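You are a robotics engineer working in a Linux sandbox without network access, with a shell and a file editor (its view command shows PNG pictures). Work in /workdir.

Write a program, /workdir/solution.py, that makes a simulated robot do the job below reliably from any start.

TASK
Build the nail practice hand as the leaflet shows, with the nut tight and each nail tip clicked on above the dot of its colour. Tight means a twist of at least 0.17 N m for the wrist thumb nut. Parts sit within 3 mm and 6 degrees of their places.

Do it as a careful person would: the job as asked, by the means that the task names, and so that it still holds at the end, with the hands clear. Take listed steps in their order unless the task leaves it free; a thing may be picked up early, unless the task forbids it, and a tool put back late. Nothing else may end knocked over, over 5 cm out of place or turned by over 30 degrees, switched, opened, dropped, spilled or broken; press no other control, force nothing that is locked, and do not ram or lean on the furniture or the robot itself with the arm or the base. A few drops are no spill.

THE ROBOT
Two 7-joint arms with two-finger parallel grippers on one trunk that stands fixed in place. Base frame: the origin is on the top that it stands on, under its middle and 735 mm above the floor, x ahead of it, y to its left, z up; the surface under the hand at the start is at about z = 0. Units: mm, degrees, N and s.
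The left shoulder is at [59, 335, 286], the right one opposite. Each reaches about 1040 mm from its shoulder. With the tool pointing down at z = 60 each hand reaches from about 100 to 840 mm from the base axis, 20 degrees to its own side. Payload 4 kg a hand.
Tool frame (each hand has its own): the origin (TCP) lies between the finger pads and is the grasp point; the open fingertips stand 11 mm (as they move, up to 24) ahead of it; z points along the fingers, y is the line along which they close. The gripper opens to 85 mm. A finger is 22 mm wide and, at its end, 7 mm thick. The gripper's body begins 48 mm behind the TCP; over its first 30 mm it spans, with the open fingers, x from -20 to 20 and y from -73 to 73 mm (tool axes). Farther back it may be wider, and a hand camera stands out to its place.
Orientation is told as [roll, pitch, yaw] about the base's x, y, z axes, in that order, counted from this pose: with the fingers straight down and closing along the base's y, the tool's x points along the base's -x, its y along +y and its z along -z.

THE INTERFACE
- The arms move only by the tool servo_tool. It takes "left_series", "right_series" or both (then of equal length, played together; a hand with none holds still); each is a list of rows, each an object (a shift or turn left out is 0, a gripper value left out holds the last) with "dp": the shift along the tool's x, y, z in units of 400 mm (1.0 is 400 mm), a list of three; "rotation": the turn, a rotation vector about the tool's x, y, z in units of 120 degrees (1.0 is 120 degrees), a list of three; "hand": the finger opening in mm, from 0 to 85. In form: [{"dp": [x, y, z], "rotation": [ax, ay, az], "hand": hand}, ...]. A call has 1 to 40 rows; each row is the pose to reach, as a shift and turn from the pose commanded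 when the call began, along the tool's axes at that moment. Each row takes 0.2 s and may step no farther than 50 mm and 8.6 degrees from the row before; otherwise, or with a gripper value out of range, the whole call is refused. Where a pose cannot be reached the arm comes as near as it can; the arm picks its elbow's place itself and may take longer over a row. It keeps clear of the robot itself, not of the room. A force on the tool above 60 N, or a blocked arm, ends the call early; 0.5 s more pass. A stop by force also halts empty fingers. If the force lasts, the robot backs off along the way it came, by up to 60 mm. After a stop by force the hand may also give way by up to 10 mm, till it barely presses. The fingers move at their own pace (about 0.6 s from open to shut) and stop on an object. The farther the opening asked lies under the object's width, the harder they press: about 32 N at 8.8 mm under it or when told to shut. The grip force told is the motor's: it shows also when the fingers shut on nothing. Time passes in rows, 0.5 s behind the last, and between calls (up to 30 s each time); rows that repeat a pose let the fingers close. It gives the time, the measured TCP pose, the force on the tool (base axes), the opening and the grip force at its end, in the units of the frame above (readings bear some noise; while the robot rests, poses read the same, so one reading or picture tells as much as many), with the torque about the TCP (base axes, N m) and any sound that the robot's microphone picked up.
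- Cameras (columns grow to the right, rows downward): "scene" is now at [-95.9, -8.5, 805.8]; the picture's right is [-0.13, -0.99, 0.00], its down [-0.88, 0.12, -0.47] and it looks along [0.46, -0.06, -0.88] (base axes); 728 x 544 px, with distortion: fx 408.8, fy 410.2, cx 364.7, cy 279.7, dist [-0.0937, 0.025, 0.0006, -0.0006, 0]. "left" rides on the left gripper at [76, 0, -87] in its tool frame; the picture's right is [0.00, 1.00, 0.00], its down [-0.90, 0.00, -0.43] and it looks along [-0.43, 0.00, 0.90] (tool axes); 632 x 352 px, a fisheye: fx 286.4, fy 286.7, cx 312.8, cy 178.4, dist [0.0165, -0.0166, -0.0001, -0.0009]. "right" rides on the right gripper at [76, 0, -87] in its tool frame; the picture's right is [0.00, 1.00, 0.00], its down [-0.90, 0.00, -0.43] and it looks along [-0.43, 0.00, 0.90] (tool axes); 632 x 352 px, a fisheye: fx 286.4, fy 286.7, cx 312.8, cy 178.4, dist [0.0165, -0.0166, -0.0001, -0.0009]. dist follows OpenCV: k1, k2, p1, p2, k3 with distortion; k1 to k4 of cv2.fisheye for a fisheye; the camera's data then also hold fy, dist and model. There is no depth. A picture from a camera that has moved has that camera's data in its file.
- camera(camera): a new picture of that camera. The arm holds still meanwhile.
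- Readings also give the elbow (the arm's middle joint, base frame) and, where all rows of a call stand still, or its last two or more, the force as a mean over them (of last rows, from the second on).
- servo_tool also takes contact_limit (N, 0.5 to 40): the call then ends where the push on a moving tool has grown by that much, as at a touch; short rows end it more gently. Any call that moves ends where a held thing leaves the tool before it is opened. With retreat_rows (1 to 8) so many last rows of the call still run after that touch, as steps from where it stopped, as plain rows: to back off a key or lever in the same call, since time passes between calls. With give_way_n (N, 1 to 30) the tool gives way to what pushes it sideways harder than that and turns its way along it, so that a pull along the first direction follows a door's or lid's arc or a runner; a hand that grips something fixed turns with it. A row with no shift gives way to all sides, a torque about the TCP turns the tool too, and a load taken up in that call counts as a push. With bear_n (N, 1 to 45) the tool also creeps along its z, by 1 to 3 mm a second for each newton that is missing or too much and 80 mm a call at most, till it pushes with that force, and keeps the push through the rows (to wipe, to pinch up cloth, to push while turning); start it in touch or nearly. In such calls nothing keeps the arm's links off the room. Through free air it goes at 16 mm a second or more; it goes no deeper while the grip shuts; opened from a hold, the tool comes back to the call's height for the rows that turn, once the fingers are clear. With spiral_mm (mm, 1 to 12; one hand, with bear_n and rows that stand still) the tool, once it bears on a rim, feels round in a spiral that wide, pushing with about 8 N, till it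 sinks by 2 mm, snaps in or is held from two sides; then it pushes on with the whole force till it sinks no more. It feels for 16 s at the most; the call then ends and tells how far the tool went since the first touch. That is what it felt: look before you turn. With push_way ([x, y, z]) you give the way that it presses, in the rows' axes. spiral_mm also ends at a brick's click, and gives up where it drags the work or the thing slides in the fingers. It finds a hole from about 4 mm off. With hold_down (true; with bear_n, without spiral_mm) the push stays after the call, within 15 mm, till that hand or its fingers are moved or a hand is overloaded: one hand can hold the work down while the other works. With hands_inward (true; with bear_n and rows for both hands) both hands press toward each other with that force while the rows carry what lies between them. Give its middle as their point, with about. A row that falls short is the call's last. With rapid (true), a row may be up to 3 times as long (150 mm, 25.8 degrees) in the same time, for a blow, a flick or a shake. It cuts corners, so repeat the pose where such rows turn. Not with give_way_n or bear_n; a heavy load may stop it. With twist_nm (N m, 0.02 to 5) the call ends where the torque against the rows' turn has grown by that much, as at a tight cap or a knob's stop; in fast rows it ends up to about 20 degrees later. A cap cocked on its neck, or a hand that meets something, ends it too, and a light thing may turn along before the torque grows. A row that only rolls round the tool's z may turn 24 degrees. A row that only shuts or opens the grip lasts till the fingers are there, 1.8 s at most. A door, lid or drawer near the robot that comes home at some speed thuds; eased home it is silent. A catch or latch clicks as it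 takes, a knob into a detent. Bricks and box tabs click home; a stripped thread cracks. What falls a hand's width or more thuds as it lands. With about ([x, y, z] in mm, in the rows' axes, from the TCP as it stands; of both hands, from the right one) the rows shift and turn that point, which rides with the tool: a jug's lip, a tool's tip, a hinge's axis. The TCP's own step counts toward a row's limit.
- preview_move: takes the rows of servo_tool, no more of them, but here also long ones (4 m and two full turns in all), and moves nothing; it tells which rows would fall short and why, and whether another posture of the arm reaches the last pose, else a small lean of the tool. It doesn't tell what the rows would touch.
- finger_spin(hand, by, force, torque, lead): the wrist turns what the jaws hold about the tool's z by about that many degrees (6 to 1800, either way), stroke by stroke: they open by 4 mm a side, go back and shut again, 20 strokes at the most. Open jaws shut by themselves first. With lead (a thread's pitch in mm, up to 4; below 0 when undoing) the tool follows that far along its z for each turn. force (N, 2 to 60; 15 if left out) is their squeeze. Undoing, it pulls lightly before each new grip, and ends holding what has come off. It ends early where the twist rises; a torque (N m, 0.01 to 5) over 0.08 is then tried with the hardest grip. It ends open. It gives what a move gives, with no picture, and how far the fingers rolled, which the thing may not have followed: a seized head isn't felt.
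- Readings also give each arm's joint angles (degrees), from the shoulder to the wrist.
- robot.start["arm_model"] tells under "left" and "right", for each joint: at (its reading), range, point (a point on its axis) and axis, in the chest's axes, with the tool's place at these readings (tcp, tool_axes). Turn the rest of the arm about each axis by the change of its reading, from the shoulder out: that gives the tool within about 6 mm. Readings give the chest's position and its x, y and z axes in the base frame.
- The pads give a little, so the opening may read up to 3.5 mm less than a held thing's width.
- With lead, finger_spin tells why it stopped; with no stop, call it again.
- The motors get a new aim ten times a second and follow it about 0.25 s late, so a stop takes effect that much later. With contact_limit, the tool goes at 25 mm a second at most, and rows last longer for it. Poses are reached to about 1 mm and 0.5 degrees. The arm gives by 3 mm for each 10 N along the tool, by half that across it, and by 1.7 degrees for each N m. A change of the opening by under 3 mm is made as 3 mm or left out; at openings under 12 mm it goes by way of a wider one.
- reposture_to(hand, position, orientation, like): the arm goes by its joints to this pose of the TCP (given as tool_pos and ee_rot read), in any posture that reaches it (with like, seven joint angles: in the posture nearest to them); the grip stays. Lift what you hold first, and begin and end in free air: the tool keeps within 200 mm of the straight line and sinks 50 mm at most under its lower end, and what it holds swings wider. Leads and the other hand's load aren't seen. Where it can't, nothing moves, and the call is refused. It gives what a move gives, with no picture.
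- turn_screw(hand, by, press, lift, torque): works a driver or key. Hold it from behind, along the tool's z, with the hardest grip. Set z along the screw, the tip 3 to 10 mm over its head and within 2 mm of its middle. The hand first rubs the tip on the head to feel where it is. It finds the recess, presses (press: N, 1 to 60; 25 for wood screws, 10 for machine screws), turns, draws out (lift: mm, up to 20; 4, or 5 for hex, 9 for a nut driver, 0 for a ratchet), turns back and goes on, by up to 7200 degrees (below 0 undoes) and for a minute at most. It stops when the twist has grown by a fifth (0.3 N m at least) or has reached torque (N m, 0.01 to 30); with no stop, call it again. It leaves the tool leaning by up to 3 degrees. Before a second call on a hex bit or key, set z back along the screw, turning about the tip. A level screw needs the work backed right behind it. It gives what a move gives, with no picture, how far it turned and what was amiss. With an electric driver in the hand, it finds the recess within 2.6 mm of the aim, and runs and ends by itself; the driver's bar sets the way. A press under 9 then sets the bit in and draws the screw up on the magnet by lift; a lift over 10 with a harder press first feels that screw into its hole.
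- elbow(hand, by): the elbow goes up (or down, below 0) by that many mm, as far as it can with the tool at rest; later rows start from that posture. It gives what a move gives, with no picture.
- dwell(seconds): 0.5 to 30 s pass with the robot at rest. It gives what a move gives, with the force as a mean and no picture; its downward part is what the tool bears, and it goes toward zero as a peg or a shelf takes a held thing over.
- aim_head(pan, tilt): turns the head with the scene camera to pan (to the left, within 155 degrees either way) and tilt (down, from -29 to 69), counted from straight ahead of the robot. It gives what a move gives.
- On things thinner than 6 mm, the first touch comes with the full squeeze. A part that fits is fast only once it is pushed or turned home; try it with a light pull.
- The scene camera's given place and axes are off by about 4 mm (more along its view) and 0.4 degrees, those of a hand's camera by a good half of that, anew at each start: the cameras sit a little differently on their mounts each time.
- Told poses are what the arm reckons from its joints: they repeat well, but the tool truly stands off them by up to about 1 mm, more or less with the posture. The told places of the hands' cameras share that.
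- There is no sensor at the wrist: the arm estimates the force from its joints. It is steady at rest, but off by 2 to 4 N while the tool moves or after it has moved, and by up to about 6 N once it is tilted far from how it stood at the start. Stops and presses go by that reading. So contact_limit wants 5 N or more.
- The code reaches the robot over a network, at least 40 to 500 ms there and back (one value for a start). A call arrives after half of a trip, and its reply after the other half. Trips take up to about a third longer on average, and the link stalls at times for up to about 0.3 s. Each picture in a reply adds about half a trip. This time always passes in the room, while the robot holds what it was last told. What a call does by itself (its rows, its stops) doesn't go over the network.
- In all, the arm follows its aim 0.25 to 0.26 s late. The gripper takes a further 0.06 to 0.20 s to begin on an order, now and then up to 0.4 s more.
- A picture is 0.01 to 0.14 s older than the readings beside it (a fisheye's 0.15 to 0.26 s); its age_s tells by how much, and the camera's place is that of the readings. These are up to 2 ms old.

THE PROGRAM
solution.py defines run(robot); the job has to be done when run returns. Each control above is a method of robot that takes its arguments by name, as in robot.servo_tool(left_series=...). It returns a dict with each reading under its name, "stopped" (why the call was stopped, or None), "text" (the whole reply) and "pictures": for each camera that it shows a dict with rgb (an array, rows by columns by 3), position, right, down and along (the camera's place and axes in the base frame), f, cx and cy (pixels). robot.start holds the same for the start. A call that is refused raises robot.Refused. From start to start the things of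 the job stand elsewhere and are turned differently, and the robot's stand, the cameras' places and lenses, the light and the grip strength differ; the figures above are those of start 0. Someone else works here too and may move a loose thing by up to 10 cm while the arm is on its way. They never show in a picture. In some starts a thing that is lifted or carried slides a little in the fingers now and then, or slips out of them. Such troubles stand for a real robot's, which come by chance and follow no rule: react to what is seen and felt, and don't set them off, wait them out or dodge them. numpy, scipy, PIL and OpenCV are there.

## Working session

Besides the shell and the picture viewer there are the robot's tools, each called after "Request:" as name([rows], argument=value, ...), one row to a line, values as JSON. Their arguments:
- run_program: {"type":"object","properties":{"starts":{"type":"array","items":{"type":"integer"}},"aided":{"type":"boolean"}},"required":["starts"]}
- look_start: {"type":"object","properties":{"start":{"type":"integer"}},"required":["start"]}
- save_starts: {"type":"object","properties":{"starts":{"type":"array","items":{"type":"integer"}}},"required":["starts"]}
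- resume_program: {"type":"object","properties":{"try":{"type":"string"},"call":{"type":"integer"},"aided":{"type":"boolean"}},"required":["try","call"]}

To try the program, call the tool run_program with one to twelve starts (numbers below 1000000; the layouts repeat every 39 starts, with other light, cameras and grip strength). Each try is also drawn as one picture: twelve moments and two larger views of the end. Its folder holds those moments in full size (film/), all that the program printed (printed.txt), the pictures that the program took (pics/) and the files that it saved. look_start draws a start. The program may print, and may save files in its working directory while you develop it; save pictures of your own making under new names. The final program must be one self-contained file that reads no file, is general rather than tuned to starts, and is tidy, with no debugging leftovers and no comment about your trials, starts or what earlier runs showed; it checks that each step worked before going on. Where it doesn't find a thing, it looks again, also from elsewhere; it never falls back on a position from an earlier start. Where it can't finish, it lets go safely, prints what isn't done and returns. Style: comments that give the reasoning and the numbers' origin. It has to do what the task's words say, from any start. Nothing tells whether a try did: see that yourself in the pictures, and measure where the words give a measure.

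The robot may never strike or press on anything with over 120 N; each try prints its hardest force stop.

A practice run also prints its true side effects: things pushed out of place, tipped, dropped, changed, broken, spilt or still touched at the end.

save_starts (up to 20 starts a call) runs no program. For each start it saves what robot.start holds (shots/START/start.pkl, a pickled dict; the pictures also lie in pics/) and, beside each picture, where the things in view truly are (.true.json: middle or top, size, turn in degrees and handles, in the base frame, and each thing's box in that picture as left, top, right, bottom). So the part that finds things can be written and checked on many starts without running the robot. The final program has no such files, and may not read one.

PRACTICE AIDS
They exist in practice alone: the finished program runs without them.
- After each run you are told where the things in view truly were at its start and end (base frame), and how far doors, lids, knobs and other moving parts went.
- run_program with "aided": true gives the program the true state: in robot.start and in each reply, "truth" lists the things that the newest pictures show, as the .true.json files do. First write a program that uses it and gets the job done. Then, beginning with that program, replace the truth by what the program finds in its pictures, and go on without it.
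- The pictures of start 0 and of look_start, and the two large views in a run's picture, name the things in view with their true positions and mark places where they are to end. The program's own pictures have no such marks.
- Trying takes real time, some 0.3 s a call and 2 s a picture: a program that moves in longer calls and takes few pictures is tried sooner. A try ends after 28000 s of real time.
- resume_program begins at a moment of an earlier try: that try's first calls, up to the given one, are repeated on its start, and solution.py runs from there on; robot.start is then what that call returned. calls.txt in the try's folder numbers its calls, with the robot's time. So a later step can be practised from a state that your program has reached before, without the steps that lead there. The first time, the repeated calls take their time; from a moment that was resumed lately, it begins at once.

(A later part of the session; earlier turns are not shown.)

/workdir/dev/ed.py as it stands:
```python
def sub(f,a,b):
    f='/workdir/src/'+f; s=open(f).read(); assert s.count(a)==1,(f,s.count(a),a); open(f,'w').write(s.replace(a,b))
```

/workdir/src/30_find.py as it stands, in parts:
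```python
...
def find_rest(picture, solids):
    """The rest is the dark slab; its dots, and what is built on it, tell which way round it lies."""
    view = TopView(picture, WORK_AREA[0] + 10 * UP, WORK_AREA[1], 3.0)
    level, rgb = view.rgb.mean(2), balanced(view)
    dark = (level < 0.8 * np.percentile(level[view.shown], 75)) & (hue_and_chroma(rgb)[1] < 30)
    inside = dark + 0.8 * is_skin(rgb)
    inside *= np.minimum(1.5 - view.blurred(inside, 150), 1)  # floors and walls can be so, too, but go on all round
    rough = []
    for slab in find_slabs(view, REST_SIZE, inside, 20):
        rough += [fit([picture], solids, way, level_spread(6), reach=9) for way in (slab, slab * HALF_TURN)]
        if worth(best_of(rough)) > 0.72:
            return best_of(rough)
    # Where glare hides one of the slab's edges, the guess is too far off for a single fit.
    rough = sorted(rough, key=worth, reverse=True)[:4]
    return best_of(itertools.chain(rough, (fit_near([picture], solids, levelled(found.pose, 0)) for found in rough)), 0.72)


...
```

```bash
cd /workdir && cat src/65_plan.py src/75_mount.py src/80_job.py
```

```text
# --------------------------------------------------------------------------
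# Planning: how a part gets to its seat, and where it has to lie first if it can't go straight there
# --------------------------------------------------------------------------
CARRY_HEIGHT = STUD_TOP + 8  # of a part's underside over the rest
SPARE = 4.0  # more margin asked of a place that a part is moved to, since it won't get there exactly


@dataclass
class Move:
    how: str  # "mount", "carry", "turn" or "slide"
    part: Part
    holds: list
    goal: Pose = None


def effort(start, goal):
    """Of moving a part about, in the units of an arm's discomfort."""
    return np.linalg.norm(goal.p - start.p) / 30 + abs(wrap(goal.yaw - start.yaw)) / 20


def cheapest(start, poses, cost_of, enough=12):
    """The best of the `enough` nearest poses that have a finite cost, or None."""
    costs = ((effort(start, pose) + cost_of(pose), pose) for pose in sorted(poses, key=lambda p: effort(start, p)))
    found = itertools.islice((pair for pair in costs if np.isfinite(pair[0])), enough)
    return min(found, key=lambda pair: pair[0], default=(np.inf, None))[1]


def carry_poses(start, seat):
    """Of the back, from where it lies to over its seat."""
    lifted, over = (pose.raised(CARRY_HEIGHT - pose.p[2]) for pose in (start, seat))
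    return [lifted] + between(lifted, over, 40.0)


def clamp_pairs(cell, part, seat):
    """(lead, mate) for all the ways that both hands fit round the back on its seat. The lead's camera is over it."""
    balls, pairs = gripper_balls(CLAMP_OPENING), []
    for (direction, offset), arms in itertools.product(CLAMP_LINES, (cell.arms, cell.arms[::-1])):
        ends = clamps(arms[0], direction, offset), clamps(arms[1], direction + 180, -offset)
        ends = [[(hold, np.c_[hold.tool.out(balls[:, :3]), balls[:, 3]])
                 for hold in usable(cell, part, seat.raised(6), holds, play=0)] for holds in ends]
        pairs += [(a, b) if a.mounts else (b, a) for (a, a_balls), (b, b_balls) in itertools.product(*ends)
                  if (a.mounts or b.mounts) and balls_gap(a_balls, b_balls) > 8]
    return pairs


def both_reach(pose, lead, mate):
    tool = pose * mate.tool
    if lead.winds_up(pose) or mate.winds_up(pose) or np.isinf(mate.arm.discomfort(tool, mate.width)):
        return False
    beside = mate.arm.bulk(tool, best_posture(mate.arm.side, tool)[2], mate.width)
    return np.isfinite(lead.arm.discomfort(pose * lead.tool, lead.width, beside=beside))


class Errand:
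    """The ways to bring one loose part to its seat (a pose in the rest's frame)."""

    def __init__(self, cell, part, seat):
        self.cell, self.part, self.seat, self.outline = cell, part, cell.rest * seat, footprint(part.kind)
        self.pinches = pinches(cell, part.kind)
        self.mounting = usable(cell, part, self.seat, [hold for hold in self.pinches if hold.mounts], margin=0.3)
        if part.overturned:  # then it has to be turned over first, and not to reach its seat
            self.mounting = turning_pinches(cell, part)
        self.pairs = clamp_pairs(cell, part, self.seat) if part.kind == "back" else []
        self.wrists = np.array([[wrist_of(hold.tool) for hold in pair] for pair in self.pairs])
        self.shoulders = np.array([[shoulder_of(hold.arm.side) for hold in pair] for pair in self.pairs])
        self.pair_costs = np.array([lead.cost + mate.cost for lead, mate in self.pairs])

    def next_move(self, margin):
        """What to do next, with the jaws `margin` clear of other things; None if there is no way."""
        if self.part.on_side and self.part.kind in TIPS:
            return self.topple(margin)
        holds = self.direct(self.part.pose, margin)[1]
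        if holds and self.part.overturned:
            return Move("turn", self.part, holds)
        if holds and (self.pairs or not self.part.askew):  # askew, its place between the jaws would be too uncertain
            return Move("mount", self.part, holds)
        return self.stopover(margin) or self.slide(margin + SPARE) or self.slide(margin + 1)

    def direct(self, pose, margin):
        """(cost, holds) for taking the part from this pose straight to its seat."""
        if self.pairs:
            return self.two_handed(pose, margin)
        holds = usable(self.cell, self.part, pose, self.mounting, margin=margin)[:1]
        return (holds[0].cost if holds else np.inf), holds

    def two_handed(self, pose, margin):
        spans = np.linalg.norm(pose.out(self.wrists) - self.shoulders, axis=-1).max(1)
        costs = np.where(spans < FARTHEST - 2 * margin, self.pair_costs + np.maximum(spans - 680, 0) / 6, np.inf)
        fits = functools.cache(lambda hold: usable(self.cell, self.part, pose, [hold], 0, margin + 3))
        ready = (k for k in np.argsort(costs)[:np.isfinite(costs).sum()] if all(map(fits, self.pairs[k])))
        for k in itertools.islice(ready, 40):
            if all(both_reach(step, *self.pairs[k]) for step in [pose, self.seat] + carry_poses(pose, self.seat)):
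                return costs[k], list(self.pairs[k])
        return np.inf, []

    def room(self, pose):
        return self.cell.gap(pose.out(self.outline), but=self.part)

    def stopover(self, margin, away_from=None):
        """Set the part down in a tray so that it can go straight on from there."""
        cell, part = self.cell, self.part
        holds = usable(cell, part, part.pose, self.pinches, margin=margin)[:8]

        def holds_at(pose):
            return usable(cell, part, pose, holds, play=12, margin=margin + SPARE)

        def cost_of(pose):
            found = self.room(pose) > 6 and holds_at(pose)
            return found[0].cost + self.direct(pose, margin + SPARE)[0] if found else np.inf

        spots = [tray.pose * flat(x, y, TRAY_FLOOR, yaw) for tray in cell.trays
                 for x in range(-90, 91, 30) for y in range(-75, 76, 30) for yaw in range(0, 360, 30)]
        spots = [spot for spot in spots if away_from is None or np.linalg.norm(spot.p - away_from) > 280]
        goal = holds and cheapest(part.pose, spots, cost_of, enough=40)
        return Move("carry", part, holds_at(goal)[:1], goal) if goal else None

    def topple(self, margin):
        """A tip that stands on its side falls onto its underside when the shut jaws pass across its upper third."""
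        cell, part, side = self.cell, self.part, np.sign(self.part.roll)
        holds = [replace(hold, tool=hold.tool.shifted((18 * side, 0, 5))) for hold in presses(cell, part.kind)]
        goal = part.pose * flat(-26 * side, 0, 0)
        holds = usable(cell, part, goal, usable(cell, part, part.pose, holds, 0, margin), 0, margin)
        return Move("slide", part, holds[:1], goal) if holds else None

    def slide(self, margin):
        """Slide the part in a straight line toward the nearest pose that it can be taken from."""
        cell, part, start, large = self.cell, self.part, self.part.pose, self.part.kind in LARGE
        least = min(self.room(start) - 0.5, 3.0)

        def cost_of(pose):
            if cell.ground(pose.p) != cell.ground(start.p) or self.room(pose) < 3:
                return np.inf
            if large:
                cost = self.direct(pose, margin)[0]
            else:  # a stopover can follow
                cost = min((hold.cost for hold in usable(cell, part, pose, self.pinches, 10, margin)), default=np.inf)
            free = np.isfinite(cost) and all(self.room(step) > least for step in between(start, pose, 8.0, 6.0))
            return cost if free else np.inf

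        # A small part isn't turned by the pads. Mostly it needs a short way, but out of a gap a long one.
        shifts = range(-208, 209, 13) if large else [k * (5 + abs(k) / 2) for k in range(-14, 15)]
        turns = range(-150, 151, 15) if large else [0]
        goal = cheapest(start, [start.nudged(np.r_[turn_z(start.yaw) @ (x, y, 0), 0, 0, turn])
                                for x in shifts for y in shifts for turn in turns if x or y or turn], cost_of)
        if goal is None:
            return None
        # No one press may reach all the way; then take the one that gets farthest.
        holds, move = usable(cell, part, start, presses(cell, part.kind), play=0, margin=0.5), None
        steps = between(start, goal, 10.0, 5.0)
        for step in steps:
            holds = [replace(hold, cost=hold.cost + cost / len(steps)) for hold in holds
                     if np.isfinite(cost := hold.arm.discomfort(step * hold.tool, hold.width)) and not hold.winds_up(step)]
            if holds:
                move = Move("slide", part, [min(holds, key=lambda hold: hold.cost)], step)
        return move


# --------------------------------------------------------------------------
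# Putting the parts on
# --------------------------------------------------------------------------
NUT_LEAD_IN = 6.5  # a nut that is only set on the stud stands this much over its seat
PINCH_PUSH, PINCH_SINK = 26.0, 2.0  # a tip clicks within 1 mm; with more it is sliding up between the pads
NUT_TWIST = 0.24  # N m: the 0.17 asked for, and room for the error of the wrist's estimate


def seats_for(tips):
    """All seats in the leaflet's order; `tips` are the kinds of tip from the thumb to the little finger."""
    holes, middle = np.c_[PIN_HOLES[::-1], (0, 0)], np.zeros((1, 3))
    palm = Seat("palm", PALM_ON_REST, None, holes, STUD_TOP - REST_TOP)
    fingers = [Seat(kind, PALM_ON_REST * flat(*peg, LEDGE, direction) * flat(*-ring_of(kind)), palm,
                    np.array([ring_of(kind), tenon_of(kind)]), PEG_TOP - LEDGE) for kind, peg, direction, _ in DIGITS]
    back = Seat("back", PALM_ON_REST.raised(BLOCK_TOP), None, holes, STUD_TOP - REST_TOP - BLOCK_TOP)
    nut = Seat("nut", back.pose * flat(*PIN_HOLES[1], BACK_TOP), back, middle, back.depth - BACK_TOP)
    nails = [Seat(tip, finger.pose * flat(0, tenon_of(finger.kind)[1] - SOCKET, NAIL_BED), finger, middle, 3.0)
             for tip, finger in zip(tips, fingers)]
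    # The jaws need room beside a finger, so those that have the least between their neighbours go first.
    return [palm, *(fingers[k] for k in (4, 1, 0, 3, 2)), back, nut, *nails]


def sight_seat(cell, arm, hover, seat):
    """(true pose of the seat, last picture). The hand ends at `hover`."""
    pictures = cell.two_views(arm, hover, (cell.rest * seat.pose).out(seat.focus))
    rest = cell.confirm_rest(pictures)
    target = rest * seat.pose
    if seat.base:  # on their pins and in their cradles the parts have about a millimetre of play
        base, anchor = rest * seat.base.pose, target.out(seat.focus[0])
        found = cell.measure(pictures, seat.base, base, level_spread(1.5, turn=2.0), reach=4)
        print("  base", seat.base.kind, base.step_to(found.pose), f"{found.match:.2f} {found.seen:.2f}", tru(seat.base.kind, base.p), show(found.pose))  # DEV
        if found.match < 0.35:
            raise Trouble(f"the {seat.base.kind} is not in its place")
        target = target.shifted(found.pose.out(base.into(anchor)) - anchor)
    if seat.kind == "nut":  # it has the least play of all
        stud = fit(pictures, SHAPES["stud"], target, level_spread(1.5, 0.05, 0.05), reach=2.5)
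        print("  stud", target.step_to(stud.pose)[:2], f"{stud.match:.2f} {stud.seen:.2f}")  # DEV
        target = stud.pose if stud.match > 0.5 else target
    return target, pictures[-1]


def aim_at(cell, arm, seat):
    """Hover over the seat, and find the tool pose that puts the held part there."""
    target = cell.rest * seat.pose
    target, picture = sight_seat(cell, arm, levelled(target, CARRY_HEIGHT) * arm.held.pose.inverse(), seat)
    if in_hand(arm, picture) < 0.3:
        raise Trouble(f"the {seat.kind} has shifted in the jaws")
    return target * arm.held.pose.inverse()


def offsets_round(radius):
    """Sideways offsets to try in turn when a part misses its peg."""
    return [np.zeros(3)] + [radius * ring * toward(angle + 45 * ring) for ring in (1, 2) for angle in (0, 180, 90, 270)]


def set_on(cell, arm, seat):
    """Lower the held part onto its pins, peg or stud, and let go."""
    proud = NUT_LEAD_IN + 1 if seat.kind == "nut" else 0.0
    for offset in [np.zeros(3)] + offsets_round(1.1):
        tool = aim_at(cell, arm, seat).shifted(offset)
        arm.line(tool.raised(seat.depth + 4), rest=1)
        free = arm.force  # DEV
        short = lower(arm, tool.raised(proud - 2.5)) - 2.5
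        print("  down", round(short, 1), tool.step_to(arm.pose), arm.force - free, arm.reading("ft_torque"))  # DEV
        if short < (1.8 if seat.kind == "nut" else 4.5):  # a part that misses its pin stays 8 mm or more too high
            let_go(arm, 7.0)
            return withdraw(arm)
        arm.line(arm.aim.raised(seat.depth + 6))
    raise Trouble(f"the {seat.kind} doesn't go on")


def set_on_back(cell, part, holds, seat):
    """Carry the back with both hands, and steer it down over the stud and the guide pin by sight."""
    clamp = Clamp(cell, part, holds)
    hover = carry_poses(part.pose, cell.rest * seat.pose)[-1] * holds[0].tool
    target = sight_seat(cell, holds[0].arm, hover, seat)[0]  # first, for the back will hide the pins
    clamp.take()
    start = clamp.frame

    def steer(height, offset):
        """Gives how much higher the back ends than it should."""
        clamp.move(levelled(target.shifted(offset), height) * clamp.sight()[0].inverse() * clamp.frame, step=3.0)
        return clamp.sight()[0].p[2] - height

    try:
        clamp.carry(target)
        cell.confirm_rest([clamp.sight()[1]])
        for offset in offsets_round(1.3)[:5]:
            steer(CARRY_HEIGHT - 4, offset)
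            # The jaws end level with the back's underside, so it drops the last 4 mm onto the palm.
            if all(steer(height, offset) < 3.5 for height in (STUD_TOP - 7, GUIDE_TOP - 5)):
                return clamp.open()
            clamp.move(clamp.frame.raised(CARRY_HEIGHT - clamp.frame.p[2]), step=6.0)
        raise Trouble("the back doesn't go onto its pins")
    except Trouble:
        for hold in holds:
            hold.arm.setbacks.append((target * hold.tool).R)
        clamp.put_back(start)
        raise


def find_tenon(cell, arm, tool, along):
    """Touch the finger here and there till the held tip sinks over the tenon. Gives whether it has.

    Sunk it stands about 0.5 mm over `tool`, and on the tenon's top 1.7 mm more. Differences of height are felt
    much better than heights are seen, so the first touch misses on purpose.
    """
    snaps, heights = cell.snaps, []
    for offset in [5 * along, *offsets_round(1.2), 3.5 * along]:
        arm.line(tool.shifted(offset).raised(6), rest=2)
        free = arm.force  # DEV
        arm.line(tool.shifted(offset).raised(min(np.median(heights) - 3, 0) if heights else 0), step=2.0, rest=2, pressing=True)
        touched = arm.pose
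        heights.append(touched.p[2] - tool.p[2])
        print("  touch", tool.shifted(offset).step_to(arm.pose), arm.force - free, cell.snaps - snaps)  # DEV
        if cell.snaps > snaps or (heights[:-1] and heights[-1] < np.clip(max(heights) - 1.1, 1.1, 2.2)):
            return True
        arm.line(touched.raised(6 - heights[-1]), rest=1)
        if cell.snaps > snaps:  # it clicked at the last moment, and would take the whole hand along
            arm.line(touched, rest=1, pressing=True)
            return True
    return False


def set_on_tip(cell, arm, seat):
    """Find the tenon with the tip's socket, push the tip home and let go."""
    snaps, tool = cell.snaps, aim_at(cell, arm, seat)
    unloaded = arm.force
    if not find_tenon(cell, arm, tool, (cell.rest * seat.pose).R[:, 1]):
        arm.held.pose, cell.taken_from = arm.held.pose * HALF_TURN, cell.taken_from * HALF_TURN
        arm.held.either_way = False
        raise Trouble(f"the {seat.kind} finds no tenon, and may be the wrong way round")
    if cell.snaps == snaps:
        push(cell, arm, unloaded, PINCH_PUSH, PINCH_SINK)
    let_go(arm, 7.0)
    withdraw(arm)
    seat.fast = cell.snaps > snaps


def bears_tip(picture, kind, pose):
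    """A bare finger's end has much the outline of a nail tip, so the colour has to tell."""
    top = tip_colour(picture, pose)
    if kind != "white tip":
        return colour_gaps(top)[kind] < 1.25
    skin = np.median(picture.colours(picture.pixels(pose.out(circle(0, 22, 2, 2.5, 8)))[None])[0], 0)
    top, skin = ((colour - colour.mean()) / colour.max() for colour in (top, skin))
    return np.linalg.norm(top - skin) > 0.5 * np.linalg.norm(skin)


def sits(cell, seat, pictures):
    """The part's true pose if it is seen at its seat, else None."""
    pose = cell.confirm_rest(pictures) * seat.pose
    heights = (0, NUT_LEAD_IN) if seat.kind == "nut" else (0, 5) if seat.kind == "back" else (0,)
    found = best_of(cell.measure(pictures, seat, pose.raised(height), level_spread(2, 1.5, 3), reach=3) for height in heights)
    if seat.kind in TIPS:  # till it has clicked, it can turn by some 10 degrees on its tenon
        found = cell.measure(pictures, seat, found.pose, level_spread(1.5, 1.0, 10), reach=2.5)
    print("  sits", seat.kind, pose.step_to(found.pose), f"{found.match:.2f} {found.seen:.2f}", tru(seat.kind, found.pose.p), "wanted", show(pose), seat.kind in TIPS and bears_tip(pictures[-1], seat.kind, found.pose))  # DEV
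    too_high = found.pose.p[2] - pose.p[2] > max(heights) + 3.2  # seated parts are seen up to 2.3 mm high
    if found.match < 0.42 or too_high or differ(found.pose, pose, *((6, 20) if seat.kind in TIPS else (3, 6))):
        return None
    return found.pose if seat.kind not in TIPS or bears_tip(pictures[-1], seat.kind, found.pose) else None


def approach_seated(cell, seat, holds, opening):
    """Hover over a part that is on its seat, with the easiest of the holds. Gives (that hold, the part's true pose)."""
    pose = cell.rest * seat.pose
    holds = usable(cell, seat, pose, holds, margin=0.3)
    if not holds:
        raise Trouble(f"no arm gets at the {seat.kind} on the hand")
    hold = holds[0]
    pose = sits(cell, seat, cell.two_views(hold.arm, (pose * hold.tool).raised(HOVER), pose.out(seat.focus), opening))
    if pose is None:
        raise Trouble(f"the {seat.kind} is not on its seat")
    return hold, levelled(pose)


def tighten(cell, seat):
    """Spin the nut down its 6 turns of thread, 1 mm each, till the twist is reached."""
    hold, pose = approach_seated(cell, seat, [hold for hold in pinches(cell, "nut") if hold.mounts], 35.0)
    arm, tool = hold.arm, pose * hold.tool
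    if lower(arm, tool) > 1.5:
        raise Trouble("the jaws don't get down beside the nut")
    for _ in range(6):
        reply = arm.command("finger_spin", by=1800, force=20, torque=NUT_TWIST, lead=1.0)
        print("  spin", arm.pose.p, arm.force, tool.p)  # DEV
        if reply["stopped"]:
            break
    arm.set_jaws(max(arm.opening, 32))
    withdraw(arm)
    pose = sits(cell, seat, [cell.photo(arm)])
    if "torque asked for" not in (reply["stopped"] or "") or pose is None or pose.p[2] > seat.pose.p[2] + 3:
        raise Trouble(f"the nut is not tight: {reply['stopped']}")


def set_on_anew(cell, seat):
    """Take a tip off its finger again, and set it on once more."""
    hold, pose = approach_seated(cell, seat, [hold for hold in pinches(cell, seat.kind) if hold.mounts], 23.0)
    if lower(hold.arm, pose * hold.tool) > 1.5:
        raise Trouble(f"the jaws don't get down beside the {seat.kind}")
    cell.built.remove(seat)
    cell.loose.append(Part(seat.kind, pose, either_way=False))
    grasp(cell, cell.loose[-1], hold)
    set_on_tip(cell, hold.arm, seat)
    cell.built.append(seat)


def press_home(cell, seat):
    """Press a tip that has not clicked in the jaws; a push fit takes 45 N at the most."""
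    for tries_left in (2, 1, 0):
        hold, pose = approach_seated(cell, seat, presses(cell, seat.kind), 0.0)
        if not (tries_left and differ(pose, cell.rest * seat.pose, 2.5, 3.5)):
            break
        set_on_anew(cell, seat)  # for it would click on as askew as it sits
        if seat.fast:
            return
    snaps = cell.snaps
    arm, tool = hold.arm, pose * hold.tool
    lower(arm, tool.raised(4))
    push(cell, arm, arm.force, 46.0)
    arm.line(tool.raised(HOVER), step=10.0, rest=1)
    if cell.snaps == snaps:
        raise Trouble(f"the {seat.kind} doesn't click on")


# --------------------------------------------------------------------------
# The job
# --------------------------------------------------------------------------
MOST_TROUBLES, MOST_ROUNDS = 7, 25  # for one part


def prepare(cell):
    """Find the large things, calibrate the hands' cameras on the rest, and read its dots."""
    for arm in cell.arms:  # nothing is known of the table yet, so go straight up first
        arm.rise()
    for attempts_left in (3, 2, 1, 0):
        try:
            survey(cell)
            cell.seats = seats_for(read_dots(cell, [picture for arm in cell.arms for picture in calibrate(cell, arm)]))
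            return
        except Trouble as trouble:
            if not attempts_left:
                raise
            print(f"Looking again: {trouble}.")


def next_move(cell, seat):
    """The next thing to do toward filling this seat."""
    if not cell.stock_taken:  # all parts have to be known, for the jaws must keep clear of them
        for tray in cell.trays:
            glance(cell, tray.pose.p, 270)
        search(cell, cell.wanted(), (250,))
        cell.stock_taken = True
    count = cell.wanted()[seat.kind]  # two fingers are alike, but one that has fallen may lie in the other's way
    search(cell, [seat.kind] * (count if seat.kind in cell.astray else 1), (250, 180))
    parts = sorted((part for part in cell.loose if part.kind == seat.kind), key=lambda part: -part.score)
    if not parts:
        cell.mirages, cell.loose = [], [part for part in cell.loose if not part.askew]
        cell.astray.add(seat.kind)
        raise Trouble(f"the {seat.kind} is not to be found")
    parts = [part for part in parts[:count] if outside(cell.rest, REST_SIZE, part.pose.p) < 20] or parts[:count]
    if seat.kind in cell.astray and not all(examine(cell, part) for part in parts):
        raise Outdated(f"the {seat.kind} is not where it seemed to be")
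    errands = [Errand(cell, part, seat.pose) for part in parts]
    for margin in (2.0, 1.0, 0.3):
        moves = [move for errand in errands if (move := errand.next_move(margin))]
        if moves:
            return min(moves, key=lambda move: move.how != "mount")
    # Other parts may be in the way: take the nearest one elsewhere.
    place = parts[0].pose.p
    for other in sorted(cell.loose, key=lambda part: np.linalg.norm(part.pose.p - place))[1:5]:
        its_seat = next(each for each in cell.seats if each.kind == other.kind)
        if np.linalg.norm(other.pose.p - place) < 280 and (move := Errand(cell, other, its_seat.pose).stopover(1.0, place)):
            return move
    cell.forget(parts[0])
    raise Trouble(f"no arm gets hold of the {seat.kind}")


def carry_out(cell, move, seat):
    part, hold = move.part, move.holds[0]
    print(f"-- {move.how} {part.kind}", [(h.arm.side, np.round(heading_and_lean(part.pose * h.tool)).tolist()) for h in move.holds], move.goal and show(move.goal), len(REC.log))  # DEV
    if move.how == "slide":
        return slide(cell, part, hold, move.goal)
    if part.kind == "back":
        set_on_back(cell, part, move.holds, seat)
    else:
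        pick(cell, part, hold)
        if move.how == "carry":
            return put_down(cell, hold.arm, move.goal)
        if move.how == "turn":
            return turn_over(cell, hold.arm)
        (set_on_tip if part.kind in TIPS else set_on)(cell, hold.arm, seat)
    cell.built.append(seat)
    if sits(cell, seat, [cell.photo(hold.arm)]) is None:
        raise Trouble(f"the {seat.kind} is not seen on its seat")


def free_hands(cell):
    """Put back what is held, or else set it down on the spot, and lift the hands clear."""
    for arm in cell.arms:
        if arm.held:
            try:
                put_down(cell, arm, cell.taken_from)
            except Trouble as trouble:
                print(f"Letting go here: {trouble}.")
        if arm.held:
            lower(arm, arm.pose.raised(-150))
            part = let_go(arm, 8.0)
            cell.last_seen[part.kind] = part.pose.p
        if arm.lowest(arm.pose, arm.opening) < CARRY_HEIGHT:
            if arm.reading("gripper_force") > 5:
                arm.set_jaws(min(arm.opening + 8, WIDE_OPEN))
            withdraw(arm, 50)


def inspect(cell, seat):
    """Whether the part is on its seat, seen from close by with empty hands."""
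    picture = cell.look_at((cell.rest * seat.pose).p, 160)
    return picture is not None and sits(cell, seat, [picture]) is not None


def recover(cell, seat):
    """After a trouble: empty the hands, find the rest again, and see whether the part is on or not."""
    free_hands(cell)
    for attempts_left in (2, 1, 0):
        try:
            survey(cell)
            picture = cell.look_at(cell.rest.p + REST_TOP * UP, 230)
            if picture:
                cell.check_rest([picture])
            break
        except Trouble as trouble:
            if not attempts_left:
                raise Lost(trouble) from None
    if seat in cell.built:
        cell.built.remove(seat)
    if inspect(cell, seat):
        cell.built.append(seat)
    else:
        cell.astray.add(seat.kind)
    cell.upset = False


def install(cell, seat):
    """Fetch a part, put it on and fasten it, however many tries that takes within reason."""
    troubles = 0
    for arm in cell.arms:
        arm.setbacks.clear()
    for _ in range(MOST_ROUNDS):
        try:
            if cell.upset:
                recover(cell, seat)
            if seat not in cell.built:
                carry_out(cell, next_move(cell, seat), seat)
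            if seat in cell.built:
                if not seat.fast and seat.kind in ("nut", *TIPS):
                    (tighten if seat.kind == "nut" else press_home)(cell, seat)
                seat.fast = True
                return
        except Lost:
            raise
        except Outdated as news:
            print(f"Planning anew: {news}.")
        except Exception as trouble:  # a fit that breaks down is met like any other trouble: by looking again
            if not isinstance(trouble, Trouble): print("CRASH", _tb.format_exc())  # DEV
            print(f"Trying again: {trouble}.")
            for arm in cell.arms:
                arm.setbacks.append(arm.aim.R)
            troubles, cell.upset = troubles + 1, True
            if troubles == MOST_TROUBLES:
                break
    raise Trouble(f"the {seat.kind} could not be put on")


def stand_clear(cell):
    try:
        free_hands(cell)
        for arm in cell.arms:
            arm.park()
    except Trouble as trouble:
        print(f"The arms stay where they are: {trouble}.")


def run(robot):
    cell = Cell(robot)
    try:
        prepare(cell)
        for seat in cell.seats:
            print("==", seat.kind, len(REC.log))  # DEV
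            try:
                install(cell, seat)
            except Trouble as trouble:
                if seat.kind not in TIPS or isinstance(trouble, Lost):  # no later step needs a tip
                    raise
                print(f"Going on without it: {trouble}.")
    except Exception as trouble:  # whatever the cause, the hands have to let go safely
        if not isinstance(trouble, Trouble): print("CRASH", _tb.format_exc())  # DEV
        print(f"Stopping: {trouble}.")
    stand_clear(cell)
    left = [seat.kind for seat in cell.seats if not (seat.fast and seat in cell.built)] if cell.seats else KIT
    print(f"Not done: {', '.join(left)}." if left else "The hand is built, its nut tight and all tips clicked on.")
```

```bash
cd /workdir/dev && cat > _a.py <<'E'
from ed import sub
sub('30_find.py','''    rough = sorted(rough, key=worth, reverse=True)[:4]
''','''    rough = rough[:2] + sorted(rough[2:], key=worth, reverse=True)[:4]
''')
E
python3 _a.py; cat ../src/70_skills.py ../src/60_grips.py
```

```text
# --------------------------------------------------------------------------
# Handling the loose parts
# --------------------------------------------------------------------------
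HOVER = 40.0  # over a hold: the pads clear the parts, and the camera still sees them large


def measure_lying(cell, part, pictures):
    """Measure a loose part from close by; what turns out to be something else is struck off the list."""
    guess = levelled(part.pose, cell.ground(part.pose.p))
    pictures = cell.masked(pictures, guess.p, part)
    found = fit_lying(pictures, part.kind, guess)
    if part.kind in TIPS and part.either_way:
        turned = fit_lying(pictures, part.kind, levelled(found.pose, guess.p[2]) * HALF_TURN)
        print(f"  ways {merit(found):.3f} {merit(turned):.3f}")  # DEV
        found = turned if merit(turned) > merit(found) + 0.02 else found
    print("  located", part.kind, show(found.pose), f"{found.match:.2f} {found.seen:.2f} {found.scatter:.2f}", tru(part.kind, part.pose.p))  # DEV
    if found.match < least_match(part.kind, 0) - 0.15:
        cell.forget(part, mirage=True)
        raise Outdated(f"the {part.kind} is not where it was")
    part.pose = flat(*found.pose.p, guess.yaw if part.kind == "nut" else found.pose.yaw)  # the nut is round
    part.score = found.match
    clear = [picture for picture in pictures if picture.shows(part.pose.out(footprint(part.kind))).all()]
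    if part.kind in TIPS and clear:
        gaps = colour_gaps(tip_colour(clear[0], part.pose))
        likeliest = min((kind for kind in TIPS if kind in cell.wanted()), key=gaps.get)
        print("  colour", {k: round(float(v), 1) for k, v in gaps.items() if v < 2})  # DEV
        if gaps[likeliest] < gaps[part.kind] - 0.5:
            part.kind = likeliest
            raise Outdated(f"seen from close by, this is the {likeliest}")
    lying = levelled(part.pose, guess.p[2])
    if part.on_dome:
        part.pose = lying
    elif part.kind in cell.astray and shows_socket(clear, part.kind, lying):
        part.pose, part.on_dome = lying, True
        raise Outdated(f"the {part.kind} lies on its dome")


def measure_askew(cell, part, pictures):
    guess, lean = rolled(part.pose, part.roll), 0.05 if part.kind in TIPS else 2.0
    found = fit(pictures, SHAPES[part.kind], guess, [3, 3, 2, lean, lean, 4], reach=4)
    print("  askew", part.kind, guess.step_to(found.pose), f"{found.match:.2f} {found.seen:.2f}", tru(part.kind, part.pose.p))  # DEV
    if found.match < LEAST_ASKEW - 0.1:
        cell.forget(part, mirage=True)
        raise Outdated(f"the {part.kind} is not where it was")
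    part.lie_askew(found.pose)


def locate(cell, part, hold, opening):
    """Measure a loose part and what lies round it, and end hovering over the hold."""
    planned = part.pose
    pictures = cell.two_views(hold.arm, (planned * hold.tool).raised(HOVER), planned.out(points_of(part.kind)), opening)
    take_stock(cell, pictures[0], but=part)
    (measure_askew if part.askew else measure_lying)(cell, part, pictures)
    if differ(planned, part.pose, 4, 8):
        raise Outdated(f"the {part.kind} lies otherwise than planned for")


def lower(arm, goal, limit=8.0):
    """Go down to the goal till something is met. Gives the height left to go."""
    if arm.aim.p[2] - goal.p[2] > 22:
        arm.line(goal.raised(16), contact_limit=limit + 6, step=20.0)
    if arm.pose.p[2] - goal.p[2] < 22:
        arm.line(goal, step=4.0, rest=1, contact_limit=limit)
    return arm.pose.p[2] - goal.p[2]


def withdraw(arm, height=HOVER):
    arm.line(arm.pose.raised(height), rest=1, step=15.0)


def roomy_opening(cell, part, pose, hold):
    """As wide as the things round the part allow."""
    play = next((play for play in (14, 10) if jaw_gap(cell, part, pose * hold.tool, hold.width, play) > 1.5), 6)
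    return min(hold.width + play, WIDE_OPEN)


def grasp(cell, part, hold):
    """Close the jaws on a loose part, measure how it sits between them, and lift it."""
    arm = hold.arm
    arm.follow([arm.aim] * 3, opening=max(hold.width - 15, 0), pressing=True)  # 9 mm under it gives the full grip
    if abs(arm.opening - hold.width) > 2.5:
        cell.forget(part, mirage=True)
        raise Trouble(f"the jaws closed to {arm.opening} mm on the {part.kind}")
    if not part.overturned:  # closing shifts and turns the part only toward the middle between the jaws
        found = cell.measure([cell.photo(arm)], part, part.pose, [0.5, 2, 0.05, 0.05, 0.05, 4], 3, axes=turn_z(arm.pose.yaw))
        print("  gripped", arm.opening, arm.reading("gripper_force"), part.pose.step_to(found.pose), f"{found.match:.2f}")  # DEV
        part.pose = found.pose
    cell.forget(part)
    arm.held, arm.grip, part.pose = part, arm.opening, arm.pose.inverse() * part.pose
    arm.line(arm.aim.raised(HOVER), step=12.0)


def pick(cell, part, hold):
    """Take a part from where it lies."""
    arm = hold.arm
    locate(cell, part, hold, roomy_opening(cell, part, part.pose, hold))
    if not usable(cell, part, part.pose, [hold], margin=0.2):
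        raise Outdated(f"there is no room for the jaws beside the {part.kind}")
    arm.set_jaws(roomy_opening(cell, part, part.pose, hold))
    tool = part.pose * hold.tool
    if lower(arm, tool) > 1.5:
        raise Trouble(f"the jaws don't get down beside the {part.kind}")
    print("  at grip", tool.step_to(arm.pose), arm.force)  # DEV
    if part.kind in TIPS:  # pictures tell its height to a millimetre only, a touch on the ground to a third of that
        arm.line(tool.raised(-3.5), step=2.0, rest=1, pressing=True)
        rise = (arm.lowest(arm.pose, arm.opening) - part.pose.p[2]) * UP
        print("  ground", rise[2].round(1), arm.force, round(part.pose.p[2], 1))  # DEV
        part.pose = part.pose.shifted(rise)
        arm.line(tool.shifted(rise), rest=2, pressing=True)
    cell.taken_from = part.pose
    grasp(cell, part, hold)


def in_hand(arm, picture):
    """Measure the held part anew: it may have slid along the pads, or swung between them. Gives the match."""
    part, solids = arm.held, SHAPES[arm.held.kind]
    picture, guess, axes = picture.without(solids), arm.pose * part.pose, turn_z(arm.pose.yaw)
    # A tip shifts by a millimetre or so as it is lifted, and is too small for a picture to tell its height and pitch.
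    creep, swing = (2.0, 0.1) if part.kind in TIPS else (0.4, 1.0)
    found = fit([picture], solids, guess, [creep, 0.6, 0.2 * swing, 0.5, swing, 1], reach=2, axes=axes)
    slid = fit([picture], solids, guess, [5, 1, 2 * swing, 1, 8 * swing, 2], reach=8, axes=axes)
    slid = fit([picture], solids, slid.pose, [2, 1, swing, 1, 4 * swing, 1], reach=2.5, axes=axes)
    for f in (found, slid): d = guess.step_to(f.pose); print("  in hand", d[:3] @ axes, d[3:] @ axes, f"{f.match:.2f} {f.seen:.2f} {f.scatter:.2f}", show(f.pose), tru(part.kind, guess.p))  # DEV
    if slid.match > found.match + 0.12:
        found = slid
    part.pose = arm.pose.inverse() * found.pose
    return found.match


def let_go(arm, play):
    """Take off any push, then open the jaws a little. Gives the part, with its pose in the base frame."""
    part, tool = arm.held, arm.pose
    if np.linalg.norm(arm.aim.p - tool.p) > 2:
        arm.line(tool, rest=1, pressing=True)
    arm.held, part.pose = None, tool * part.pose
    arm.follow([tool] * 3, opening=min(arm.grip + play, WIDE_OPEN), pressing=True)
    return part


def put_down(cell, arm, pose):
    cell.go(arm, pose.raised(HOVER) * arm.held.pose.inverse())
    if not arm.held.overturned:
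        in_hand(arm, cell.photo(arm))
    lower(arm, pose.raised(-1.5) * arm.held.pose.inverse(), limit=6.0)
    part = let_go(arm, 8.0)
    part.pose = levelled(part.pose, pose.p[2])
    cell.loose.append(part)
    withdraw(arm)


def turn_over(cell, arm):
    """Stand the held part on its end in a tray, 25 degrees toward its underside, and let it topple."""
    part = arm.held
    length, held = np.ptp(points_of(part.kind)[:, 1]), rolled(part.pose, 180 if part.on_dome else part.roll)
    way = -np.sign(held.R[2, 1])  # along the part's y: the end that points away from the gripper goes down
    standing = flat(0, 0, 0).nudged(np.array([0, 0, 0, 65 * way, 0, 0])) * held.inverse()
    standing = standing.raised(TRAY_FLOOR + 3 - arm.lowest(standing, arm.grip))
    landing = footprint(part.kind) + (0, 0.3 * length * way, TRAY_FLOOR)

    def cost_of(spot):
        tool = spot * standing
        if cell.gap(spot.out(landing)) < 9 or jaw_gap(cell, None, tool, arm.grip, length) < 1:
            return np.inf
        return max(arm.discomfort(tool), arm.discomfort(tool.raised(HOVER))) + np.linalg.norm(tool.p - arm.pose.p) / 30

    spot = min((tray.pose * flat(x, y, 0, yaw) for tray in cell.trays
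                for x in range(-80, 81, 40) for y in (-60, 0, 60) for yaw in range(0, 360, 30)), key=cost_of)
    if np.isinf(cost_of(spot)):
        raise Trouble(f"there is no room to turn the {part.kind} over")
    cell.go(arm, (spot * standing).raised(HOVER))
    lower(arm, spot * standing)
    let_go(arm, length)
    cell.last_seen[part.kind] = spot.p
    withdraw(arm)


def push(cell, arm, unloaded, force, most=np.inf):
    """Push straight down till the force is reached, a snap is heard, or the tool has sunk by `most`."""
    snaps, start = cell.snaps, arm.pose
    for _ in range(14):
        load = arm.force - unloaded
        if cell.snaps > snaps or load[2] > force - 2 or start.p[2] - arm.pose.p[2] > most:
            break
        # The arm gives 3.3 N a mm at most. It also bends sideways under load, which would jam a fit if not followed.
        shift = np.r_[0.2 * load[:2], -np.clip((force - load[2]) / 3.3, 1.5, 4)]
        arm.line(arm.aim.shifted(shift), step=1.5, rest=2, pressing=True)
        print("  push", arm.pose.p, arm.force - unloaded, cell.snaps - snaps)  # DEV


def slide(cell, part, hold, goal):
    """Slide a part by pressing on it: the pads hold on it better than it does on the ground."""
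    arm = hold.arm
    locate(cell, part, hold, hold.width)
    start, top, goal = part.pose, part.pose * hold.tool, levelled(goal, part.pose.p[2])
    if lower(arm, top.raised(3)) > 2:
        raise Trouble(f"the jaws meet something over the {part.kind}")
    unloaded = arm.force
    arm.line(top.raised(-3 if part.kind in TIPS else -4), step=2.0, rest=2, pressing=True)  # the arm gives: some 5 N
    path = between(start, goal, 6.0, 2.0)
    if part.kind in LARGE:
        push(cell, arm, unloaded, 12.0)  # so that its own weight adds little to its friction
        if abs(wrap(goal.yaw - start.yaw)) > 0.3 * np.linalg.norm(goal.p - start.p):
            # On the spot the ground resists a turn more than the pads can, but hardly while the part goes in circles.
            path = [pose.shifted(np.clip(cell.gap(pose.out(footprint(part.kind)), but=part) - 2, 0, 7) * toward(45 * k))
                    for k, pose in enumerate(path)]
    print("  pressed", top.step_to(arm.pose), arm.force - unloaded)  # DEV
    pressed = start.inverse() * arm.aim
    rows = [pose * pressed for pose in path + [goal] * 3]
    for k in range(0, len(rows), 40):
        if arm.follow(rows[k:k + 40], pressing=True):
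            break
    print("  slid", start.step_to(goal), arm.force - unloaded)  # DEV
    withdraw(arm)
    part.pose = goal
    cell.forget(part)  # it may have lagged behind
    glance(cell, goal.p, 220)
    print("  now", show(goal), tru(part.kind, goal.p))  # DEV


class Clamp:
    """The back between both hands. `frame` is the pose that they are told to hold it at."""

    def __init__(self, cell, part, holds):
        self.cell, self.part, self.holds, self.frame = cell, part, holds, part.pose
        self.arms = [hold.arm for hold in holds]
        middles = [hold.tool.out((0, 0, fingertip_reach(hold.width))) * (1, 1, 0) for hold in holds]
        inward = (middles[1] - middles[0]) / np.linalg.norm(middles[1] - middles[0])
        self.inward, self.gap = [inward, -inward], CLAMP_PLAY
        self.unloaded = None  # the force readings before the hands close in
        self.fell_short = False

    def tools(self, frame, gap):
        return [frame * hold.tool.shifted(-gap * way) for hold, way in zip(self.holds, self.inward)]

    def move(self, frame, gap=None, step=12.0, **options):
        frames = between(self.frame, frame, step, 3.0)
        stages = list(zip(frames, np.linspace(self.gap, self.gap if gap is None else gap, len(frames) + 1)[1:]))
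        for k in range(0, len(stages), 30):
            self.frame, self.gap = stages[k:k + 30][-1]
            rows = [self.tools(*stage) for stage in stages[k:k + 30]] + [self.tools(self.frame, self.gap)] * 3
            series = {f"{arm.side}_series": arm.rows(poses) for arm, poses in zip(self.arms, zip(*rows))}
            stopped = self.cell.call("servo_tool", **series, **options)["stopped"]
            self.fell_short |= "out of reach" in self.cell.readings["text"]
            for arm, tool in zip(self.arms, rows[-1]):
                arm.aim = arm.pose if stopped else tool
            if stopped:
                raise Trouble(f"the hands were stopped round the back: {stopped}")
        print("  clamp", show(frame), round(self.gap, 1), *[(arm.aim.step_to(arm.pose), arm.force) for arm in self.arms])  # DEV

    def squeeze(self):
        return np.mean([(unloaded - arm.force) @ (self.frame.R @ way)
                        for arm, unloaded, way in zip(self.arms, self.unloaded, self.inward)])

    def take(self):
        (lead, mate), cell, part = self.arms, self.cell, self.part
        locate(cell, part, self.holds[0], CLAMP_OPENING)
        if not all(usable(cell, part, part.pose, [hold], play=0, margin=2.0) for hold in self.holds):
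            raise Outdated("there is no room for the jaws beside the back")
        self.frame = part.pose.raised(HOVER)
        near, far = self.tools(self.frame, self.gap)
        lead.line(near)
        if not mate.travel(self.tools(self.frame.raised(25), 30.0)[1], CLAMP_OPENING):
            raise Trouble(f"the {mate.side} arm finds no way to the back")
        mate.line(far)
        self.move(part.pose.raised(14))
        self.move(part.pose, step=4.0, contact_limit=10)
        self.unloaded = [arm.force for arm in self.arms]
        for gap in (-3.0, -6.0, -8.0, -10.0):  # the arms give by about half a millimetre a newton
            self.move(self.frame, gap=gap)
            print("  squeeze", round(self.squeeze(), 1))  # DEV
            if self.squeeze() > 13:
                break
        found = cell.measure([cell.photo(lead)], part, part.pose, level_spread(2, height=0.05, turn=3), reach=4)
        print("  clamped", part.pose.step_to(found.pose), f"{found.match:.2f} {found.seen:.2f}")  # DEV
        if self.squeeze() < 6 or found.match < 0.45:
            self.open()
            raise Trouble("the hands get no hold of the back")
        cell.forget(part)
        lead.held, lead.grip, part.pose = part, 0.0, lead.pose.inverse() * found.pose

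    def carry(self, goal):
        """To over the goal, by way of the carrying height."""
        path = carry_poses(self.frame, goal)
        self.move(path[0])
        self.sight()
        self.move(path[-1])

    def sight(self):
        """(true pose of the back, picture)."""
        lead, solids = self.arms[0], SHAPES["back"]
        picture, guess = self.cell.photo(lead), lead.pose * self.part.pose
        found = fit([picture.without(solids)], solids, guess, [2, 2, 2, 2, 2, 2], reach=5)
        print("  back", guess.step_to(found.pose), f"{found.match:.2f} {found.seen:.2f} squeeze {self.squeeze():.0f}", show(found.pose), tru("back", found.pose.p))  # DEV
        if self.fell_short:
            raise Trouble("an arm doesn't reach all the way with the back")
        if found.match < 0.4 or found.pose.tilt > 12 or differ(found.pose, self.frame, 12, 8):
            raise Trouble("the back has slipped between the hands")
        self.part.pose = lead.pose.inverse() * found.pose
        return found.pose, picture

    def put_back(self, place):
        path = carry_poses(self.frame, place)
        try:
            for pose in (path[0], path[-1], place.raised(3)):
                self.move(pose)
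        finally:
            self.open()

    def open(self):
        self.arms[0].held = None
        self.move(self.frame, gap=CLAMP_PLAY)
        self.move(self.frame.raised(50))


# --------------------------------------------------------------------------
# Ways to hold the parts: pinched, pressed from above to slide them, or clamped between both hands
# --------------------------------------------------------------------------
@dataclass(eq=False)
class Hold:
    arm: Arm
    tool: Pose  # in the part's frame
    width: float  # between the jaws
    cost: float
    mounts: bool = True  # else it is good only for setting the part down elsewhere

    def winds_up(self, pose):
        """Whether the last joint is near its stop with the part at this pose; it can't turn on past it."""
        return abs(spin_of(self.arm.side, pose * self.tool)) > 155


@dataclass
class Pinch:
    spot: tuple  # between the jaws, in the part's frame
    across: float  # direction in which the jaws close
    width: float
    low: float  # the jaws touch from this height over the part's underside ...
    high: float  # ... up to this one
    lean: float  # the most that the tool may lean
    cost: float = 0.0

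    def tool(self, heading, lean):
        """The tool in the part's frame, with the touching piece of the pads centred on the spot."""
        tool = tool_pose((0, 0, 0), self.across + heading, lean)
        pad = tool.out([(x, 0, fingertip_reach(self.width) - z) for x in range(-11, 12, 2) for z in range(0, 30, 2)])
        rise = self.low - pad[:, 2].min()
        middle = pad[pad[:, 2] + rise <= self.high].mean(0)
        return tool.shifted((self.spot[0] - middle[0], self.spot[1] - middle[1], rise))


def waist_of(kind):
    """Where a finger is highest and has room for the jaws: between the palm and the cradle."""
    return 0.0, ring_of(kind)[1] - 0.45 * FINGER_SIZES[kind][0]


# The higher pinches clear a tray's rim. The back has none: it is wider than the jaws open,
# and they squeeze it out where it tapers.
PINCHES = {
    "palm": [Pinch((-10.4, -16.0), 0, 75.5, LEDGE + 2, BLOCK_TOP, 30)],  # the block, in front of the thumb's peg
    "back": [],
    "nut": [Pinch((0, 0), across, 24.5, low, 14.0, 60, low - 3) for across in range(0, 180, 30) for low in (3.0, 6.5)],
    **{kind: [Pinch(waist_of(kind), 0, width, 3.0, 13.0, 40), Pinch(waist_of(kind), 0, width, 6.5, 13.0, 20, 4)]
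       for kind, (_, width) in FINGER_SIZES.items()},
    **{kind: [Pinch((0, 1.0), 0, 14.3, 0.7, 5.0, 40)] for kind in TIPS},
}
# Spot on the top, opening of the jaws (wide apart they also turn the part), most lean.
PRESSES = {
    "palm": ((-8, 14, BLOCK_TOP), 56.0, 60), "back": ((0, -3, BACK_TOP), 70.0, 60), "nut": ((0, 0, 14.0), 0.0, 60),
    **{kind: ((*waist_of(kind), 16.0), 0.0, 40) for kind in FINGER_SIZES},
    **{kind: ((0, 0, 8.0), 0.0, 40) for kind in TIPS},
}
# Direction, and offset from the middle, of the lines along which the back has opposite sides within 10 degrees.
CLAMP_LINES = [(0, 0), (170, 0), (160, 0), (110, -3), (100, 0), (90, 3), (80, 6), (70, 8), (60, 12)]
CLAMP_OPENING, CLAMP_PLAY = 16.0, 7.0
# (lean toward the back, roll along its edge): with more, a jaw's corner would ride over the 12 mm edge.
CLAMP_SLANTS = [(lean, side * roll) for lean, rolls in ((0, (8, 14, 20)), (5, (14,)), (10, (8,)), (15, (4,)))
                for roll in rolls for side in (1, -1)] + [(0, 0), (10, 0), (20, 0)]
LEANS = (0, 10, -10, 20, -20, 30, -30, 40, 50, 58)


def pinches(cell, kind):
    """The nut is spun about the tool's own axis, and a tip pushed straight home: a leaning hold won't mount them."""
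    most = 0 if kind == "nut" else 20 if kind in TIPS else 90
    return [Hold(arm, pinch.tool(heading, lean), pinch.width, pinch.cost + abs(lean) / 5, abs(lean) <= most)
            for pinch in PINCHES[kind] for heading in (90, -90) for lean in LEANS if abs(lean) <= pinch.lean
            for arm in cell.arms]


def turning_pinches(cell, part):
    """Holds on an overturned finger or tip, leaning as far as the gripper's bulk allows."""
    pinch, ways = replace(PINCHES[part.kind][0], high=points_of(part.kind)[:, 2].max()), [(90, 65), (-90, 65)]
    if part.on_side and part.kind in FINGER_SIZES:  # taken by the very end, it can fall clear of the lower jaw
        spot = 3 * -np.sign(part.roll), FINGER_SIZES[part.kind][0] / 2
        pinch, ways = replace(pinch, spot=spot, width=RING_TOP), [(-90, 45), (-90, 65)]
    return [Hold(arm, pinch.tool(*way), pinch.width, 0.0) for way in ways for arm in cell.arms]


def presses(cell, kind):
    spot, opening, most = PRESSES[kind]
    holds = []
    for heading, lean in itertools.product(range(0, 360, 15), [lean for lean in LEANS if abs(lean) <= most]):
        tool = tool_pose((0, 0, 0), heading, lean)
        jaws = tool.out(jaw_points(opening))
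        touch = jaws[jaws[:, 2] < jaws[:, 2].min() + 0.1].mean(0)
        holds += [Hold(arm, tool.shifted(spot - touch), opening, abs(lean) / 5) for arm in cell.arms]
    return holds


def clamps(arm, direction, offset):
    """Holds on one edge of the back: both jaws of a hand touch it with their sides, like a V block."""
    sides, out = ConvexHull(HAND_OUTLINE).equations, toward(direction)
    ahead = sides[sides[:, :2] @ out[:2] > 1e-6]
    starts = [(0, -3, 0) + (offset + way * (CLAMP_OPENING + JAW_THICK) / 2) * toward(direction + 90) for way in (-1, 1)]
    ends = np.array([p - out * np.max((ahead[:, :2] @ p[:2] + ahead[:, 2]) / (ahead[:, :2] @ out[:2])) for p in starts])
    normal, holds = bearing(ends[1] - ends[0]) - 90, []
    for (lean, roll), camera_in in itertools.product(CLAMP_SLANTS, (True, False)):
        tool = tool_pose((0, 0, 0), normal + 180, lean) if camera_in else tool_pose((0, 0, 0), normal, -lean)
        tool = tool.nudged(np.r_[0, 0, 0, roll * toward(normal)])
        jaws = tool.out(jaw_points(CLAMP_OPENING))
        touch = tool.out((-JAW_WIDTH / 2 * (-1) ** camera_in, 0, fingertip_reach(CLAMP_OPENING)))
        shift = (ends.mean(0) - touch) * (1, 1, 0) + (1.0 - jaws[:, 2].min()) * UP
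        holds.append(Hold(arm, tool.shifted(shift), CLAMP_OPENING, lean / 10 + abs(roll) / 4, camera_in))
    return holds


def jaw_gap(cell, part, tool, width, play):
    """Between other things and the jaws, from `play` wider than their hold to closed on it."""
    points = tool.out(np.vstack([jaw_points(min(width + play, WIDE_OPEN)), jaw_points(width)]))
    balls, below = gripper_balls(width)[2:], np.vstack([circle(0, 0, -0.8, 0.6, 6), -UP])
    body = (tool.out(balls[:, :3])[:, None] + balls[:, 3:, None] * below).reshape(-1, 3)
    # The body comes down among the parts only where the tool leans far; its balls are some 3 mm too large.
    return cell.gap(np.vstack([points, body[body[:, 2] < 30] + 3 * UP]), but=part)


def usable(cell, part, pose, holds, play=6.0, margin=1.0):
    """The holds that an arm can take or leave with the part at this pose, easiest first."""
    found = []
    for hold in holds:
        tool, opening = pose * hold.tool, min(hold.width + 2 * play, WIDE_OPEN)
        cost = hold.arm.discomfort(tool, opening)
        if np.isfinite(cost):
            cost = max(cost, hold.arm.discomfort(tool.raised(45), opening))
        if np.isfinite(cost) and jaw_gap(cell, part, tool, hold.width, play) > margin:
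            found.append(replace(hold, cost=hold.cost + cost))
    return sorted(found, key=lambda hold: hold.cost)
```

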